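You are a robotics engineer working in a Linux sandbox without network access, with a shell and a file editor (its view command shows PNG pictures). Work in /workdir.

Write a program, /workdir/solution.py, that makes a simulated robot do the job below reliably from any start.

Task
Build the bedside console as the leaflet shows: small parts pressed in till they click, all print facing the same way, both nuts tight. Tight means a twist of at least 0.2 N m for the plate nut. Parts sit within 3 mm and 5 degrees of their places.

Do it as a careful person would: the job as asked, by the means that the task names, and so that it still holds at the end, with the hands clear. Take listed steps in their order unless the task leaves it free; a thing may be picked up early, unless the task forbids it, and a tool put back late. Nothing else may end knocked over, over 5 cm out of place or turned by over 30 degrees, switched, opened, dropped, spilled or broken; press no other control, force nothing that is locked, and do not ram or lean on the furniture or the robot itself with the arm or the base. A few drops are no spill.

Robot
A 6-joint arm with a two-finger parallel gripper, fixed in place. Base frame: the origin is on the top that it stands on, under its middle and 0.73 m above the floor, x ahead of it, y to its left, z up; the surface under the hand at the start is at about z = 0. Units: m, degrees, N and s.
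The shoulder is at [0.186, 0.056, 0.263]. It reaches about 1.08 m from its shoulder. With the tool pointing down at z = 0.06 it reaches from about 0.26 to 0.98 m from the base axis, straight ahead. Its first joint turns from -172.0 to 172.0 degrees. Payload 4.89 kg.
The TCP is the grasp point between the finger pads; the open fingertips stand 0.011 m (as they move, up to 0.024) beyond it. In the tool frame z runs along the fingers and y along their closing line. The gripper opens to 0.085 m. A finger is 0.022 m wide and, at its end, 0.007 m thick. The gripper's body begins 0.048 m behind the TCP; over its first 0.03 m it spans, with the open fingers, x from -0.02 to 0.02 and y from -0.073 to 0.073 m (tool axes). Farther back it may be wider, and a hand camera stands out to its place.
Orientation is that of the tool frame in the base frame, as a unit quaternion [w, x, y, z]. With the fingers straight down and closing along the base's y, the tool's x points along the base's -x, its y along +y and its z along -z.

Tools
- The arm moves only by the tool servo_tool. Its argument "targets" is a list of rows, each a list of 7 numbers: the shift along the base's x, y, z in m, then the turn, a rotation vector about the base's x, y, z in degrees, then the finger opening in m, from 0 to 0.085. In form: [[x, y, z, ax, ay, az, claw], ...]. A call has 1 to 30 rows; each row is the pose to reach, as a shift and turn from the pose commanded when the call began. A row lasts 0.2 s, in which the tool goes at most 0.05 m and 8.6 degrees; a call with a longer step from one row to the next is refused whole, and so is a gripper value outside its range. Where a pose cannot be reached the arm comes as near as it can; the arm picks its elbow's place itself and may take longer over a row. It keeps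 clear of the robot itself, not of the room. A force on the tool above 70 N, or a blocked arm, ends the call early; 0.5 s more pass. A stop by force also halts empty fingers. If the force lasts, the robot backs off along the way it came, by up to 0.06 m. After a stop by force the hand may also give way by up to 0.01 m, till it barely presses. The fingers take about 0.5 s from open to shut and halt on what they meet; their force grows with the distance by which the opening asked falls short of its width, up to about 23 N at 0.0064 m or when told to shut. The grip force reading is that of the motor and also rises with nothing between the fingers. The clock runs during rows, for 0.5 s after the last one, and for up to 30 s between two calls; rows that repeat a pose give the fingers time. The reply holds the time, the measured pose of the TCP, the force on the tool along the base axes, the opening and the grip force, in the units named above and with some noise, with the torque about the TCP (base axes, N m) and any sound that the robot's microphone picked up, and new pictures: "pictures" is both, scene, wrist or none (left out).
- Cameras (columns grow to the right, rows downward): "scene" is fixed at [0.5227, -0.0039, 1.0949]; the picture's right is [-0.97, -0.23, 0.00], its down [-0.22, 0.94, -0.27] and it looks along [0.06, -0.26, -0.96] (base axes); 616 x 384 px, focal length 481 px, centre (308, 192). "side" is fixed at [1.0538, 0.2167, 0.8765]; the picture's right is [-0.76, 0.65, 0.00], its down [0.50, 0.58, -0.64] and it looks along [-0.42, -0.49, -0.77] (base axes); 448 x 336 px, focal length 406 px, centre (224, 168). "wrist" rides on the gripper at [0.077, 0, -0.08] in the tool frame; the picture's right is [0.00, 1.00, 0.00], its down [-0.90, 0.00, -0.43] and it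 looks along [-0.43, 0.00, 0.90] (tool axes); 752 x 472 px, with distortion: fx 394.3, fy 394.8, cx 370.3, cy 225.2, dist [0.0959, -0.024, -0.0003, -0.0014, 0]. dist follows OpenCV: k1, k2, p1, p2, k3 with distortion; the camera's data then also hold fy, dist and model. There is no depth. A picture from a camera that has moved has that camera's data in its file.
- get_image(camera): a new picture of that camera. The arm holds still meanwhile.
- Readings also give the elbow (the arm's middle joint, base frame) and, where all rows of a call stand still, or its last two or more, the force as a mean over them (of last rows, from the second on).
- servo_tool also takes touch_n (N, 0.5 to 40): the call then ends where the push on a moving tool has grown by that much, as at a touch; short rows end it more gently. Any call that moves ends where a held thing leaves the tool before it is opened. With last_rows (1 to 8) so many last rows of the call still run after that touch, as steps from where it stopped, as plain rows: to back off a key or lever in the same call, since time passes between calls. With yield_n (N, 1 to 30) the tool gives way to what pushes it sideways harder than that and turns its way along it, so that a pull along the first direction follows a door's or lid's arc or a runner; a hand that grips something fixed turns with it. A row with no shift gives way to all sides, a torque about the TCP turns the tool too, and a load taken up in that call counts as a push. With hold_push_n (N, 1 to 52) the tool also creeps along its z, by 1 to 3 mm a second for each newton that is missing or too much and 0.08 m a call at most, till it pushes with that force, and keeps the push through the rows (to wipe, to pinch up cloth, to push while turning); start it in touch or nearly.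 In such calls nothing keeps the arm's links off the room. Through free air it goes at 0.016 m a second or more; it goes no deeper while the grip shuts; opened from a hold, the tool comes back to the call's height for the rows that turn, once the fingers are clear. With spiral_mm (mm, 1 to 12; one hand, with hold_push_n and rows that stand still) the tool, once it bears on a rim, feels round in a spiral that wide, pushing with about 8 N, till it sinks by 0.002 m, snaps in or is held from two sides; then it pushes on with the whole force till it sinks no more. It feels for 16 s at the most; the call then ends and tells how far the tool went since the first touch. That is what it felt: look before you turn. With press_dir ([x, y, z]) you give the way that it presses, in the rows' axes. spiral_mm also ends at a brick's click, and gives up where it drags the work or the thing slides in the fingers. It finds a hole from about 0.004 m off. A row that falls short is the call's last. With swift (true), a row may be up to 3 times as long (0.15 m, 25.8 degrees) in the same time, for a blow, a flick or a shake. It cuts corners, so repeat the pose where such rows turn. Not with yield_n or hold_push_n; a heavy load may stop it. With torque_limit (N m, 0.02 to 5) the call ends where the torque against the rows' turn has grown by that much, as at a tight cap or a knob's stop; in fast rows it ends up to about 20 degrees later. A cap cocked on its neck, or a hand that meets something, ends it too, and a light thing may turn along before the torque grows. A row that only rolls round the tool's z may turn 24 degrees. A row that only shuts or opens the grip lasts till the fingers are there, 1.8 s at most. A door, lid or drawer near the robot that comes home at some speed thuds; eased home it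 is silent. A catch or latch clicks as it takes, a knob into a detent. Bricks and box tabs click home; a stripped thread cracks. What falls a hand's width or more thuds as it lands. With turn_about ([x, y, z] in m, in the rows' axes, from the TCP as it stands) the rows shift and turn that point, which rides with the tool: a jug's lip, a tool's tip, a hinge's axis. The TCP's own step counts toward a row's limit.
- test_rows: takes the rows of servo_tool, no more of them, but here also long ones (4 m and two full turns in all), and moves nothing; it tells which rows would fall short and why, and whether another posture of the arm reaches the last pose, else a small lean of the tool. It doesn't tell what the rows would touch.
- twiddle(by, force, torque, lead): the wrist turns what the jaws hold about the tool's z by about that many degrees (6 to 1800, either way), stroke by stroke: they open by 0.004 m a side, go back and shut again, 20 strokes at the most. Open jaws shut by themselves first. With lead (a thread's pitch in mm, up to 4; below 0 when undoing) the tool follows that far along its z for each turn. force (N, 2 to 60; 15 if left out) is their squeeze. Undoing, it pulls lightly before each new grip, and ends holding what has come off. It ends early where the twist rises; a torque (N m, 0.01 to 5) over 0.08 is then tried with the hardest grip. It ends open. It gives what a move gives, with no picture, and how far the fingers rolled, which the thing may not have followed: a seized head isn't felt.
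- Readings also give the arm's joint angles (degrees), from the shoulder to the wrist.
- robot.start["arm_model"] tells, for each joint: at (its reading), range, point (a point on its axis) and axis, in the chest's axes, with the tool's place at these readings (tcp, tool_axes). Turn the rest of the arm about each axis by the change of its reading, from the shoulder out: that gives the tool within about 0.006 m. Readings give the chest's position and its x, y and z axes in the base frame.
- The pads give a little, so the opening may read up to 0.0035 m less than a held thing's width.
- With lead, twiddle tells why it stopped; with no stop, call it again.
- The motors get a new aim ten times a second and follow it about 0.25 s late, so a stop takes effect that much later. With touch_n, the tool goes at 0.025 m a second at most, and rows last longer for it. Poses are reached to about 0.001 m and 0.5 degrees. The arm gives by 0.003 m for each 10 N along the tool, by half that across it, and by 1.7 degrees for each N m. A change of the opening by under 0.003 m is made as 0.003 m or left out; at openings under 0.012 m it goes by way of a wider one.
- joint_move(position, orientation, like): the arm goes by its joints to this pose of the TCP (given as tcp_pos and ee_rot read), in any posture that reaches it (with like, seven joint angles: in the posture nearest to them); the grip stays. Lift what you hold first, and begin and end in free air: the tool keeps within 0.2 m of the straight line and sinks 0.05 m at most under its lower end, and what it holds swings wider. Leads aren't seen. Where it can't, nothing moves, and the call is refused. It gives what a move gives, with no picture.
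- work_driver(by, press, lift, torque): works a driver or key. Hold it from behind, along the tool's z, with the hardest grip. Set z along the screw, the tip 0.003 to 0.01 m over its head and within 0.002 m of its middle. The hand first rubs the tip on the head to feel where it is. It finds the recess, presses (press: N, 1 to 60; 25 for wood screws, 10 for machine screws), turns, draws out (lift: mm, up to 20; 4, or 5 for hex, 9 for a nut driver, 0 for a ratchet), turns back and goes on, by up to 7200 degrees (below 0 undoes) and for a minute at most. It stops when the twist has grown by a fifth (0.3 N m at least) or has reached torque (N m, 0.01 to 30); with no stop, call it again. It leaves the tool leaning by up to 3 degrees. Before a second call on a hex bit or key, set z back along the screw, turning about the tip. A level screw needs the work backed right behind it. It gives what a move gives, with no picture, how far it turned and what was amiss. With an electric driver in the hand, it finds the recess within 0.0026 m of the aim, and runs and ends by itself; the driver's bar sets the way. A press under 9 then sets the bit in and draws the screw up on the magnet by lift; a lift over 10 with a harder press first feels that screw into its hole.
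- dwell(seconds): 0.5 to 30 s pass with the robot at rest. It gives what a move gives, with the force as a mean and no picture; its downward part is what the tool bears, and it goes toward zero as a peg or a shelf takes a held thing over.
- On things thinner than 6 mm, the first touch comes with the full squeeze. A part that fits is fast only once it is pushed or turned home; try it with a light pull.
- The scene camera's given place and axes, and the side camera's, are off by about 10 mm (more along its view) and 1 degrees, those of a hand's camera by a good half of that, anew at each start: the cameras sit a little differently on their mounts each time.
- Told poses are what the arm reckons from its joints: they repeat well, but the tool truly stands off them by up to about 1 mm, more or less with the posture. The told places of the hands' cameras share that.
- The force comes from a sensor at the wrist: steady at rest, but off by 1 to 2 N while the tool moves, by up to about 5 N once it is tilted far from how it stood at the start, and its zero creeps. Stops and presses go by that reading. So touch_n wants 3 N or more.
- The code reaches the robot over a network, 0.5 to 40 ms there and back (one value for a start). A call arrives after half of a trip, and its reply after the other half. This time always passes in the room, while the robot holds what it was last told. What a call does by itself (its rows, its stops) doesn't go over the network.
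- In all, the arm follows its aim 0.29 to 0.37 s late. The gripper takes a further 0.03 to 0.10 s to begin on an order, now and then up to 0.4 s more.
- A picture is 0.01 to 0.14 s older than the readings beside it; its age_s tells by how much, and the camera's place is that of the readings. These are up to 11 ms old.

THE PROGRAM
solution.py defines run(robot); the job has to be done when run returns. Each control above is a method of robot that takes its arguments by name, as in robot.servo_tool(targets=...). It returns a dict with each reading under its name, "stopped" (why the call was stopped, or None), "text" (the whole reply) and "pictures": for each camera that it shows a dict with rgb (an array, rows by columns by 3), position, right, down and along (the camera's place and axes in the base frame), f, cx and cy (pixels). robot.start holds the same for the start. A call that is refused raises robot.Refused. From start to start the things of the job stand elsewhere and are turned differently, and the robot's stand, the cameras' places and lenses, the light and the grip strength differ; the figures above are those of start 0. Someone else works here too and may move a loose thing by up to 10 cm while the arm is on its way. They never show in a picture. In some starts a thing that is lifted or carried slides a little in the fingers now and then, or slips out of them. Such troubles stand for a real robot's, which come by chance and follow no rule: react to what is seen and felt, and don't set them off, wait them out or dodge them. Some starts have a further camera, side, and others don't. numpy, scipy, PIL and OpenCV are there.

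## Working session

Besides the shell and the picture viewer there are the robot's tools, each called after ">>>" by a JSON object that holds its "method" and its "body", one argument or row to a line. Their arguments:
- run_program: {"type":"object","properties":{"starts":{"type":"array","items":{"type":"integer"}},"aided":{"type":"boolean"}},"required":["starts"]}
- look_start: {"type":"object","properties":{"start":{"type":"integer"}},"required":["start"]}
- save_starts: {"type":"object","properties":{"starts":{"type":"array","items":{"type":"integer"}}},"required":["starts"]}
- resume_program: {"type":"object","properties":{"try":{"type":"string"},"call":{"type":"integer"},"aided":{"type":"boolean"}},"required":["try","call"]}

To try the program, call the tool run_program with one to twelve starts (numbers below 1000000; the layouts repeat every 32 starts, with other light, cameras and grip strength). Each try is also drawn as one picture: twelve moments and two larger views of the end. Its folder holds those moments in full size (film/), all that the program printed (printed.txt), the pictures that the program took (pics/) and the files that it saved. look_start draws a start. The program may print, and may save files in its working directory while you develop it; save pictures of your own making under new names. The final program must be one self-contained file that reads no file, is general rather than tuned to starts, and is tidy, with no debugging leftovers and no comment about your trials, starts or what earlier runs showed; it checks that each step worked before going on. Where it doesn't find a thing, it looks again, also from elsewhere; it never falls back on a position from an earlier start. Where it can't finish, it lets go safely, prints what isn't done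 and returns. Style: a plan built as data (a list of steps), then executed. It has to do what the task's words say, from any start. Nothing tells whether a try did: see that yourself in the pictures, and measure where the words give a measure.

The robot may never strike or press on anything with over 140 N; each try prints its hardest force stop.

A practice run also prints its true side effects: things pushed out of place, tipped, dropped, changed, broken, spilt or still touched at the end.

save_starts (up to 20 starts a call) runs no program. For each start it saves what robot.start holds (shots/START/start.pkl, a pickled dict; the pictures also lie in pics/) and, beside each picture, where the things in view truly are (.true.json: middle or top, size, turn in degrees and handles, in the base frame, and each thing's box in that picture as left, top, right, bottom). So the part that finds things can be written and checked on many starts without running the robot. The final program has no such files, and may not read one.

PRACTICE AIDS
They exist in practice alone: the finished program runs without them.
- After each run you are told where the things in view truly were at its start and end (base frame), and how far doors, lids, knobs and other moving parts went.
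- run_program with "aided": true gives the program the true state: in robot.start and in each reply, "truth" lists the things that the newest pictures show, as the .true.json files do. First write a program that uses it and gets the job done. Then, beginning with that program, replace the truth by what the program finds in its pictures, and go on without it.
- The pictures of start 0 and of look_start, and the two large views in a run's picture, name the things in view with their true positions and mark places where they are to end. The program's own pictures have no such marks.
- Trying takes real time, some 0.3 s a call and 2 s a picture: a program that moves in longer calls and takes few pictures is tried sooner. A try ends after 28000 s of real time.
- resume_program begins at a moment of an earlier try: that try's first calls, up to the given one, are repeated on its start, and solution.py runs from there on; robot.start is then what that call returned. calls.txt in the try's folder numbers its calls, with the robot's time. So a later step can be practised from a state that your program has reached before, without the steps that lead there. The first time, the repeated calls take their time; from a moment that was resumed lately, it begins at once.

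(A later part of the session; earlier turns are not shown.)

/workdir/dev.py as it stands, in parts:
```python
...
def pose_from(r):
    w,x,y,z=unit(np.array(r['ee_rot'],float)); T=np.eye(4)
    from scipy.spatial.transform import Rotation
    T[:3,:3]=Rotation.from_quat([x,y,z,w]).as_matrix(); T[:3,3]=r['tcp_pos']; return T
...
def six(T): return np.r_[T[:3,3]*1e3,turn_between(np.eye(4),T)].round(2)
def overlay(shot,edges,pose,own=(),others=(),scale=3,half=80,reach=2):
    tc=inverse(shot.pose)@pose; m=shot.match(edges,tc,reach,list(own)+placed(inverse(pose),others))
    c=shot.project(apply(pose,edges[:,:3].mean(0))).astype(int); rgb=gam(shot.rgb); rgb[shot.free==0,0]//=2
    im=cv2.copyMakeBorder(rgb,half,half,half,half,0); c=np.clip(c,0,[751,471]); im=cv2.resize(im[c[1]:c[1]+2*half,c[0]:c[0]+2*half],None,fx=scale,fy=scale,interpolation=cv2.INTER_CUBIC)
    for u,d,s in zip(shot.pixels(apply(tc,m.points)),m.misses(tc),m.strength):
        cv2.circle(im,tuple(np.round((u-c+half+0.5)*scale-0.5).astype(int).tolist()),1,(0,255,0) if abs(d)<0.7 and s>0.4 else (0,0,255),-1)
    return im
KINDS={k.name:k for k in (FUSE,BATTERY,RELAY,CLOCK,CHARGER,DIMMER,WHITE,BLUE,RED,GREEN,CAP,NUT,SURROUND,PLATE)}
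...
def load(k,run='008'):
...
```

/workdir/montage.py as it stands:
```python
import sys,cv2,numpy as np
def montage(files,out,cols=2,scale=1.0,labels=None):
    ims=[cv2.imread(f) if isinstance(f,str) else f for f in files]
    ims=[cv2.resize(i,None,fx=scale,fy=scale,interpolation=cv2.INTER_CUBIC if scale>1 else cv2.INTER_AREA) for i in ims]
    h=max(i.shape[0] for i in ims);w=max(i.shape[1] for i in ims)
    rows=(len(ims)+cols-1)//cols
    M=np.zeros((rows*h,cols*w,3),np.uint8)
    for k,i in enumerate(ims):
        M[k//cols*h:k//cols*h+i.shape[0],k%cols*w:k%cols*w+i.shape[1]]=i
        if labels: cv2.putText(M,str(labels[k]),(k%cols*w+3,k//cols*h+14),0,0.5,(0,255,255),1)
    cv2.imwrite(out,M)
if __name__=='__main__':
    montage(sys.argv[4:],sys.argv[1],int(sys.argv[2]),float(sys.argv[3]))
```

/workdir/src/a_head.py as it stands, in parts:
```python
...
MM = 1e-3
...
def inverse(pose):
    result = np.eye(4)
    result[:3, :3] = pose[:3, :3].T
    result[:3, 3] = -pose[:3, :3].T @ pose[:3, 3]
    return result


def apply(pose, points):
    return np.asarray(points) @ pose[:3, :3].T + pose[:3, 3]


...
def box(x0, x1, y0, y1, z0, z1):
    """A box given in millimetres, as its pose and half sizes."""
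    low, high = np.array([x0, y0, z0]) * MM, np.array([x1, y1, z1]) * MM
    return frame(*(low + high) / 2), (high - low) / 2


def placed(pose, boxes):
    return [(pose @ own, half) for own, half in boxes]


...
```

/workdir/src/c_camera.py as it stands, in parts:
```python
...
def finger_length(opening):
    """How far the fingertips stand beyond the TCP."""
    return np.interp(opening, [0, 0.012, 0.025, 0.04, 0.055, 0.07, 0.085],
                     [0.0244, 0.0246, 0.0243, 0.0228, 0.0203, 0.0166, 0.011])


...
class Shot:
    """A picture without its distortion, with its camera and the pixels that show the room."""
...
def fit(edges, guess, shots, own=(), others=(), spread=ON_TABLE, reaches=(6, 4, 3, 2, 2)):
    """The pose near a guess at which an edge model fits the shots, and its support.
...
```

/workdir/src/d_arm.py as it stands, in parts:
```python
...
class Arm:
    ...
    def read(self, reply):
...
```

View /workdir/runs/009_start0/film.png

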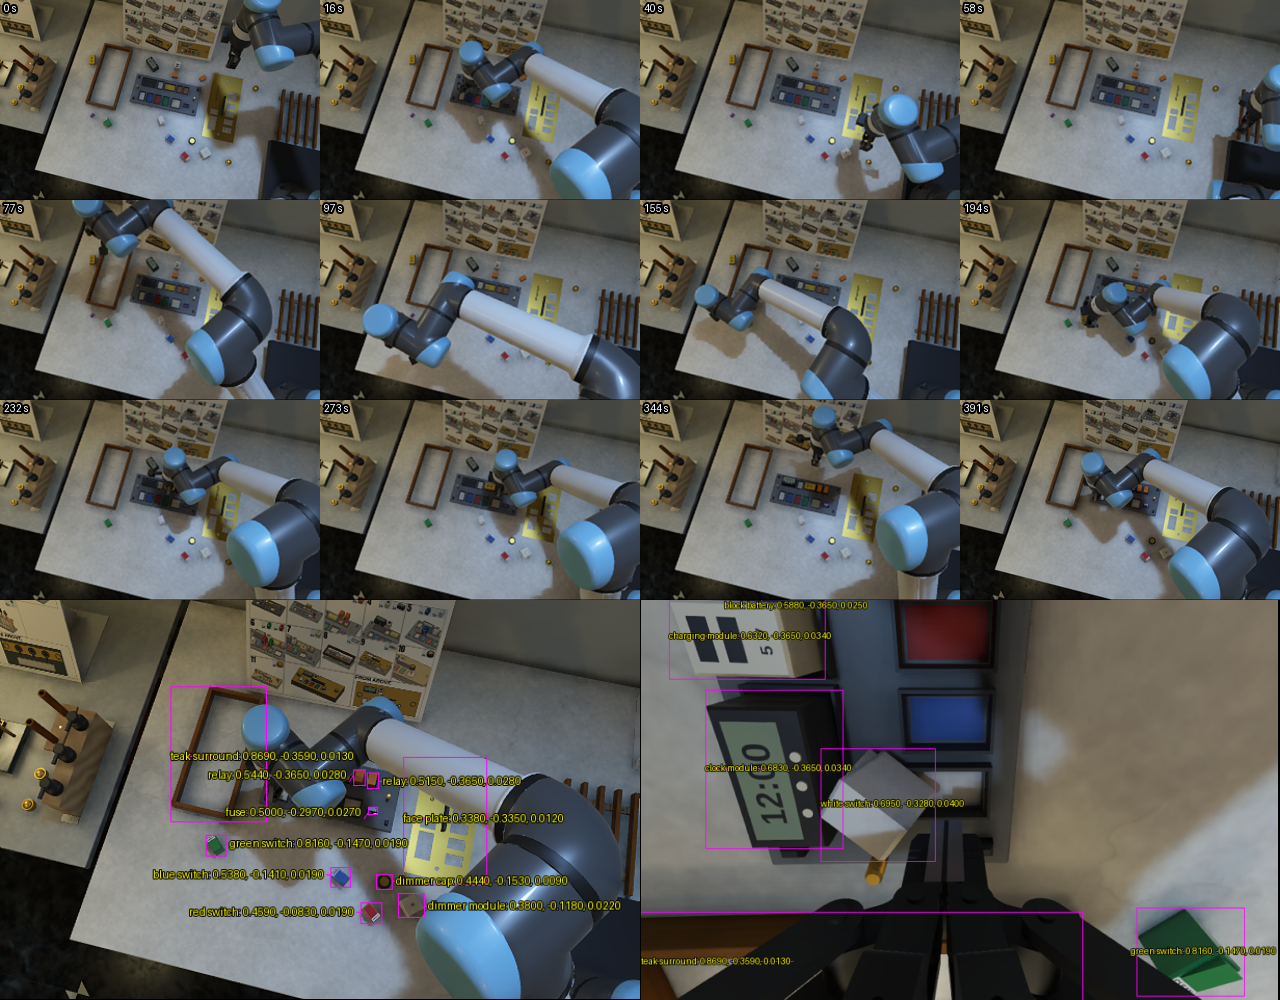

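```bash
cd /workdir; cat >> dev.py <<'E'
def loadrun(d):
    D=pickle.load(open(f'/workdir/runs/{d}/out.pkl','rb'))
    for r in D['out']:
        for p in r['pictures'].values(): p['rgb']=cv2.imdecode(p['rgb'],1)
    return D
E
cat > tmp/t13.py <<'E'
exec(open('/workdir/dev.py').read())
D=loadrun(sys.argv[1]); ims=[]
def finger_boxes(width):
    gap,tip=width/2/MM,finger_length(width)/MM
    return [box(-11,11,*sorted((s*(gap+0.5),s*(gap+12))),tip-40,tip) for s in (-1,1)]+[box(-20,20,*sorted((s*(gap+1),s*(gap+40))),-70,tip-35) for s in (-1,1)]
for r in D['out']:
    if 'grip' not in r: continue
    K=KINDS[r['tag'][:-5]]; T=pose_from(r); g=r['grip']; s=Shot(r['pictures']['wrist'],D['mount'])
    guess=T@inverse(g); R=np.abs(g[:3,:3]); spread=np.r_[R@[0.003,0.0005,0.003],R@[0.003,0.08,0.003]]
    oth=placed(T,finger_boxes(r['grip_width']))
    p,sup=fit(K.edges,guess,[s],(),oth,spread,(10,7,5,3,3))
    tr=min([t for t in r['truth'] if t['name']==K.name],key=lambda t:np.linalg.norm(guess[:3,3]-t['centre']))
    print(K.name,round(sup,2),'fit in tool',six(inverse(T)@p@g),'truth-guess',((np.array(tr['centre'])-apply(guess,[0,0,K.size[2]*MM/2]))*1e3).round(1),'truth-fit',((np.array(tr['centre'])-apply(p,[0,0,K.size[2]*MM/2]))*1e3).round(1))
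    ims.append(overlay(s,K.edges,p,(),oth,half=130,scale=2.4,reach=3))
montage(ims,'tmp/m1.png',3)
E
python3 tmp/t13.py 009_start0
```

```text
fuse 0.68 fit in tool [-2.79  0.47  1.93  0.01  2.78  0.02] truth-guess [-1.4 -0.  -0.6] truth-fit [-2.9 -0.5  1.3]
block battery 0.78 fit in tool [ 0.52 -0.05 -2.28 -0.01  1.95  0.  ] truth-guess [-0.   0.5 -0.3] truth-fit [-1.4  0.5 -2.6]
relay 0.78 fit in tool [-4.06  0.12  2.17  0.01  0.61 -0.  ] truth-guess [ 0.7  0.2 -0.4] truth-fit [-3.1  0.1  1.8]
relay 0.79 fit in tool [-1.93  0.1   1.95 -0.01  1.17  0.01] truth-guess [-1.6  0.5 -0.2] truth-fit [-3.1  0.4  1.7]
clock module 0.79 fit in tool [ 1.46 -0.53 -0.7  -0.03 -0.1   0.05] truth-guess [0.7 0.7 0.1] truth-fit [-0.7  0.2 -0.6]
charging module 0.79 fit in tool [-2.21  0.44 -0.31  0.01  0.59 -0.  ] truth-guess [-0.4  0.4 -0.5] truth-fit [-2.4 -0.1 -0.8]
```

View /workdir/tmp/m1.png

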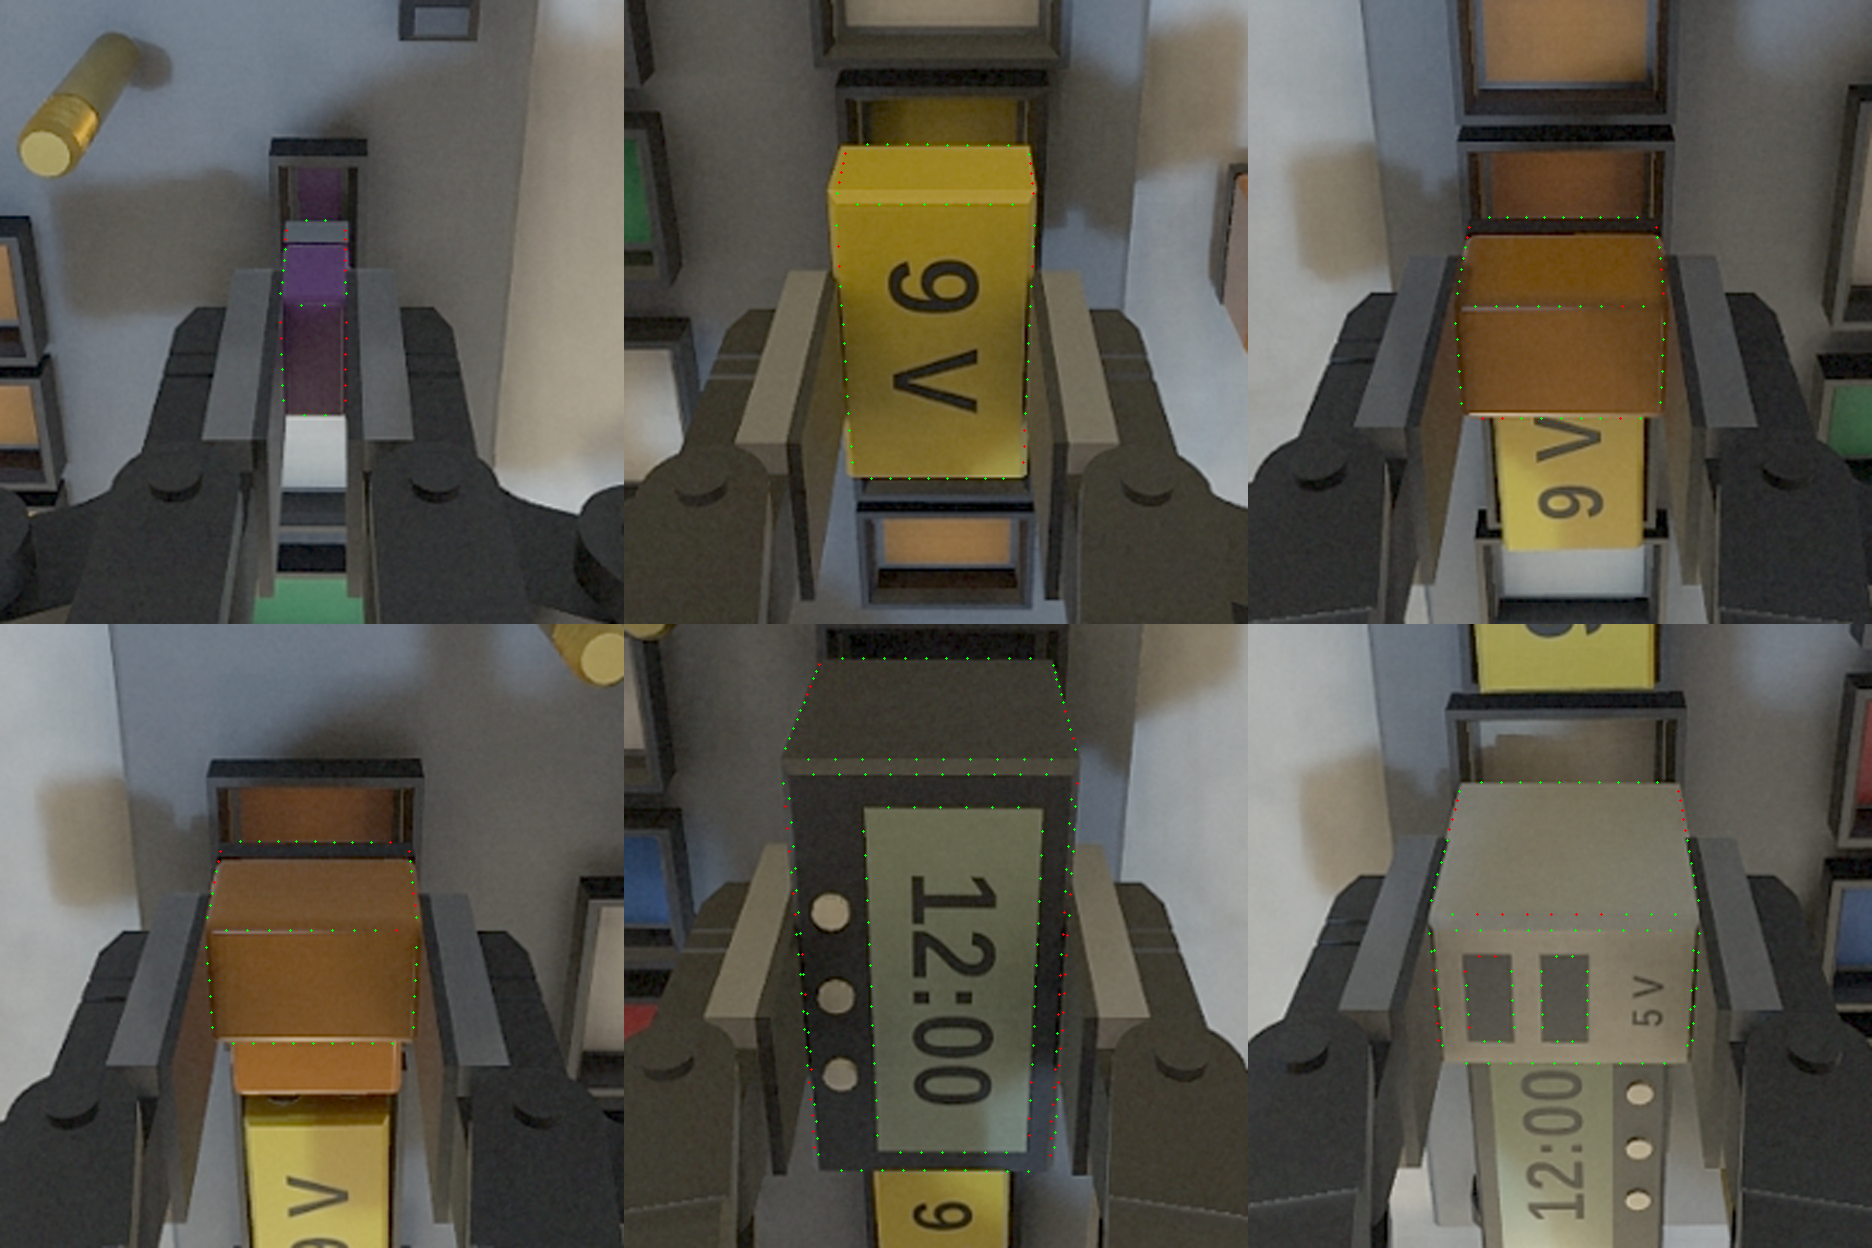

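```bash
cd /workdir && ls -la . src tmp runs && wc -l src/*.py && cat build.py dev.py
```

```text
.:
total 136
drwxr-xr-x  8 agent agent  4096 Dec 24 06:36 .
drwxr-xr-x 22 root  root   4096 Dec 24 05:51 ..
-rw-r--r--  1 agent agent  1468 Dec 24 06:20 body.py
-rw-r--r--  1 agent agent   226 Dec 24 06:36 build.py
-rw-r--r--  1 agent agent  2455 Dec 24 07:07 dev.py
-rw-r--r--  1 agent agent  5537 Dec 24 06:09 fitgeo.py
-rw-r--r--  1 agent agent  1507 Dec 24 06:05 lib0.py
-rw-r--r--  1 agent agent  1896 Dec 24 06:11 lib1.py
-rw-r--r--  1 agent agent   731 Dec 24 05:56 montage.py
drwxr-xr-x  2 agent agent  4096 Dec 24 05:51 pics
drwxr-xr-x 14 agent agent  4096 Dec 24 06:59 runs
drwxr-xr-x 34 agent agent  4096 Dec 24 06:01 shots
-rw-r--r--  1 agent agent 67121 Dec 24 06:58 solution.py
drwxr-xr-x  2 agent agent  4096 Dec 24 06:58 src
drwxr-xr-x  3 agent agent  4096 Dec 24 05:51 start0
drwxr-xr-x  2 agent agent  4096 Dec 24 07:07 tmp
-rw-r--r--  1 agent agent  1082 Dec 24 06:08 v0.py

runs:
total 56
drwxr-xr-x 14 agent agent 4096 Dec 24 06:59 .
drwxr-xr-x  8 agent agent 4096 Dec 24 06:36 ..
drwxr-xr-x  3 agent agent 4096 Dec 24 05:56 002_start1
drwxr-xr-x  4 agent agent 4096 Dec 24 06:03 004_start0
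drwxr-xr-x  4 agent agent 4096 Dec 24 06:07 005_start0
drwxr-xr-x  4 agent agent 4096 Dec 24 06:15 006_start0
drwxr-xr-x  4 agent agent 4096 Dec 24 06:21 007_start0
drwxr-xr-x  4 agent agent 4096 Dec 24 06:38 008_start0
drwxr-xr-x  4 agent agent 4096 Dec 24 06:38 008_start11
drwxr-xr-x  4 agent agent 4096 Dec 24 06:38 008_start15
drwxr-xr-x  4 agent agent 4096 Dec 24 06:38 008_start2
drwxr-xr-x  4 agent agent 4096 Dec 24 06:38 008_start6
drwxr-xr-x  4 agent agent 4096 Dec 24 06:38 008_start8
drwxr-xr-x  4 agent agent 4096 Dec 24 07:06 009_start0

src:
total 80
drwxr-xr-x 2 agent agent  4096 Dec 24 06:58 .
drwxr-xr-x 8 agent agent  4096 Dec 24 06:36 ..
-rw-r--r-- 1 agent agent  3572 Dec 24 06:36 a_head.py
-rw-r--r-- 1 agent agent  7873 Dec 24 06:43 b_kit.py
-rw-r--r-- 1 agent agent 11539 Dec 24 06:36 c_camera.py
-rw-r--r-- 1 agent agent 10560 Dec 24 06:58 d_arm.py
-rw-r--r-- 1 agent agent  9104 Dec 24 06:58 e_find.py
-rw-r--r-- 1 agent agent 10038 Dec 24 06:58 f_bench.py
-rw-r--r-- 1 agent agent 11299 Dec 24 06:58 g_work.py

tmp:
total 5204
drwxr-xr-x 2 agent agent    4096 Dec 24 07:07 .
drwxr-xr-x 8 agent agent    4096 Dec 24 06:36 ..
-rw-r--r-- 1 agent agent     440 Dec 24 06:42 cal0.pkl
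-rw-r--r-- 1 agent agent     474 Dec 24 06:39 cal_008_0.pkl
-rw-r--r-- 1 agent agent     474 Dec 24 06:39 cal_008_11.pkl
-rw-r--r-- 1 agent agent     474 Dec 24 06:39 cal_008_15.pkl
-rw-r--r-- 1 agent agent     474 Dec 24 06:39 cal_008_2.pkl
-rw-r--r-- 1 agent agent     474 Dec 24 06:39 cal_008_6.pkl
-rw-r--r-- 1 agent agent     474 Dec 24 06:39 cal_008_8.pkl
-rw-r--r-- 1 agent agent    2118 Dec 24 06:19 chposes.pkl
-rw-r--r-- 1 agent agent    1270 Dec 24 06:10 geo.pkl
-rw-r--r-- 1 agent agent 2584126 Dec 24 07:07 m1.png
-rw-r--r-- 1 agent agent 2625181 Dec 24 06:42 m2.png
-rw-r--r-- 1 agent agent    1176 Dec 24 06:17 t1.py
-rw-r--r-- 1 agent agent     618 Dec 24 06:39 t10.py
-rw-r--r-- 1 agent agent    1664 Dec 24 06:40 t11.py
-rw-r--r-- 1 agent agent    1323 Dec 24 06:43 t12.py
-rw-r--r-- 1 agent agent    1104 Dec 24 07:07 t13.py
-rw-r--r-- 1 agent agent    1703 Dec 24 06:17 t2.py
-rw-r--r-- 1 agent agent    1637 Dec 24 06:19 t3.py
-rw-r--r-- 1 agent agent    2490 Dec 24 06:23 t4.py
-rw-r--r-- 1 agent agent    1725 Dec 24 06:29 t5.py
-rw-r--r-- 1 agent agent    3669 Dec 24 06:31 t6.py
-rw-r--r-- 1 agent agent    4371 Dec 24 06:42 t6b.py
-rw-r--r-- 1 agent agent    1203 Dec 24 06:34 t7.py
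-rw-r--r-- 1 agent agent     397 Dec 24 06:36 t8.py
-rw-r--r-- 1 agent agent     213 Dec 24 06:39 t9.py
-rw-r--r-- 1 agent agent    1879 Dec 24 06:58 x_dev.py
-rw-r--r-- 1 agent agent    1843 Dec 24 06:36 x_survey.py
-rw-r--r-- 1 agent agent    1253 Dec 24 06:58 x_try1.py
  119 src/a_head.py
  154 src/b_kit.py
  227 src/c_camera.py
  236 src/d_arm.py
  181 src/e_find.py
  204 src/f_bench.py
  231 src/g_work.py
 1352 total
import sys,glob
parts=[open(f).read() for f in sorted(glob.glob('/workdir/src/[a-y]_*.py'))]
extra=[open(f).read() for f in sys.argv[1:]]
open('/workdir/solution.py','w').write(''.join(parts)+''.join('\n\n'+e for e in extra))
import sys; sys.path.insert(0,"/workdir")
import glob,pickle,json,time
for f in sorted(glob.glob('/workdir/src/[a-y]_*.py')): exec(compile(open(f).read(),f,'exec'))
from montage import montage
np.set_printoptions(suppress=True,linewidth=170,precision=3)
def gam(i): return (255*(i[:,:,::-1]/255.)**0.6).astype(np.uint8)
def pose_from(r):
    w,x,y,z=unit(np.array(r['ee_rot'],float)); T=np.eye(4)
    from scipy.spatial.transform import Rotation
    T[:3,:3]=Rotation.from_quat([x,y,z,w]).as_matrix(); T[:3,3]=r['tcp_pos']; return T
def mkshot(r,mount=np.eye(4)): return Shot(r['pictures']['wrist'],mount,pose_from(r),r['grip_width'])
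def six(T): return np.r_[T[:3,3]*1e3,turn_between(np.eye(4),T)].round(2)
def overlay(shot,edges,pose,own=(),others=(),scale=3,half=80,reach=2):
    tc=inverse(shot.pose)@pose; m=shot.match(edges,tc,reach,list(own)+placed(inverse(pose),others))
    c=shot.project(apply(pose,edges[:,:3].mean(0))).astype(int); rgb=gam(shot.rgb); rgb[shot.free==0,0]//=2
    im=cv2.copyMakeBorder(rgb,half,half,half,half,0); c=np.clip(c,0,[751,471]); im=cv2.resize(im[c[1]:c[1]+2*half,c[0]:c[0]+2*half],None,fx=scale,fy=scale,interpolation=cv2.INTER_CUBIC)
    for u,d,s in zip(shot.pixels(apply(tc,m.points)),m.misses(tc),m.strength):
        cv2.circle(im,tuple(np.round((u-c+half+0.5)*scale-0.5).astype(int).tolist()),1,(0,255,0) if abs(d)<0.7 and s>0.4 else (0,0,255),-1)
    return im
KINDS={k.name:k for k in (FUSE,BATTERY,RELAY,CLOCK,CHARGER,DIMMER,WHITE,BLUE,RED,GREEN,CAP,NUT,SURROUND,PLATE)}
def truth_of(k):
    seen={}
    for f in glob.glob(f'/workdir/shots/{k%32}/pics/*.true.json'):
        for t in json.load(open(f))['things']: seen[(t['name'],tuple(t['centre']))]=t
    return list(seen.values())
def load(k,run='008'):
    import os
    ch,o=pickle.load(open(f'/workdir/runs/{run}_start{k}/out.pkl','rb')); f=f'/workdir/tmp/cal_{run}_{k}.pkl'
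    if not os.path.exists(f):
        shots=[mkshot(r) for r in o[:6]]
        sg=[spot_chassis(s,ch,0.04,range(-4,5,2),0.002) for s in shots]
        c,m,sup=calibrate(shots,[p for _,p in sg]); print(k,np.round([s for s,_ in sg],2),six(c)[:3],round(yaw_of(c),2),six(m),round(sup,2)); pickle.dump((c,m),open(f,'wb'))
    c,m=pickle.load(open(f,'rb'))
    return c,m,[mkshot(r,m) for r in o]
def loadrun(d):
    D=pickle.load(open(f'/workdir/runs/{d}/out.pkl','rb'))
    for r in D['out']:
        for p in r['pictures'].values(): p['rgb']=cv2.imdecode(p['rgb'],1)
    return D
```

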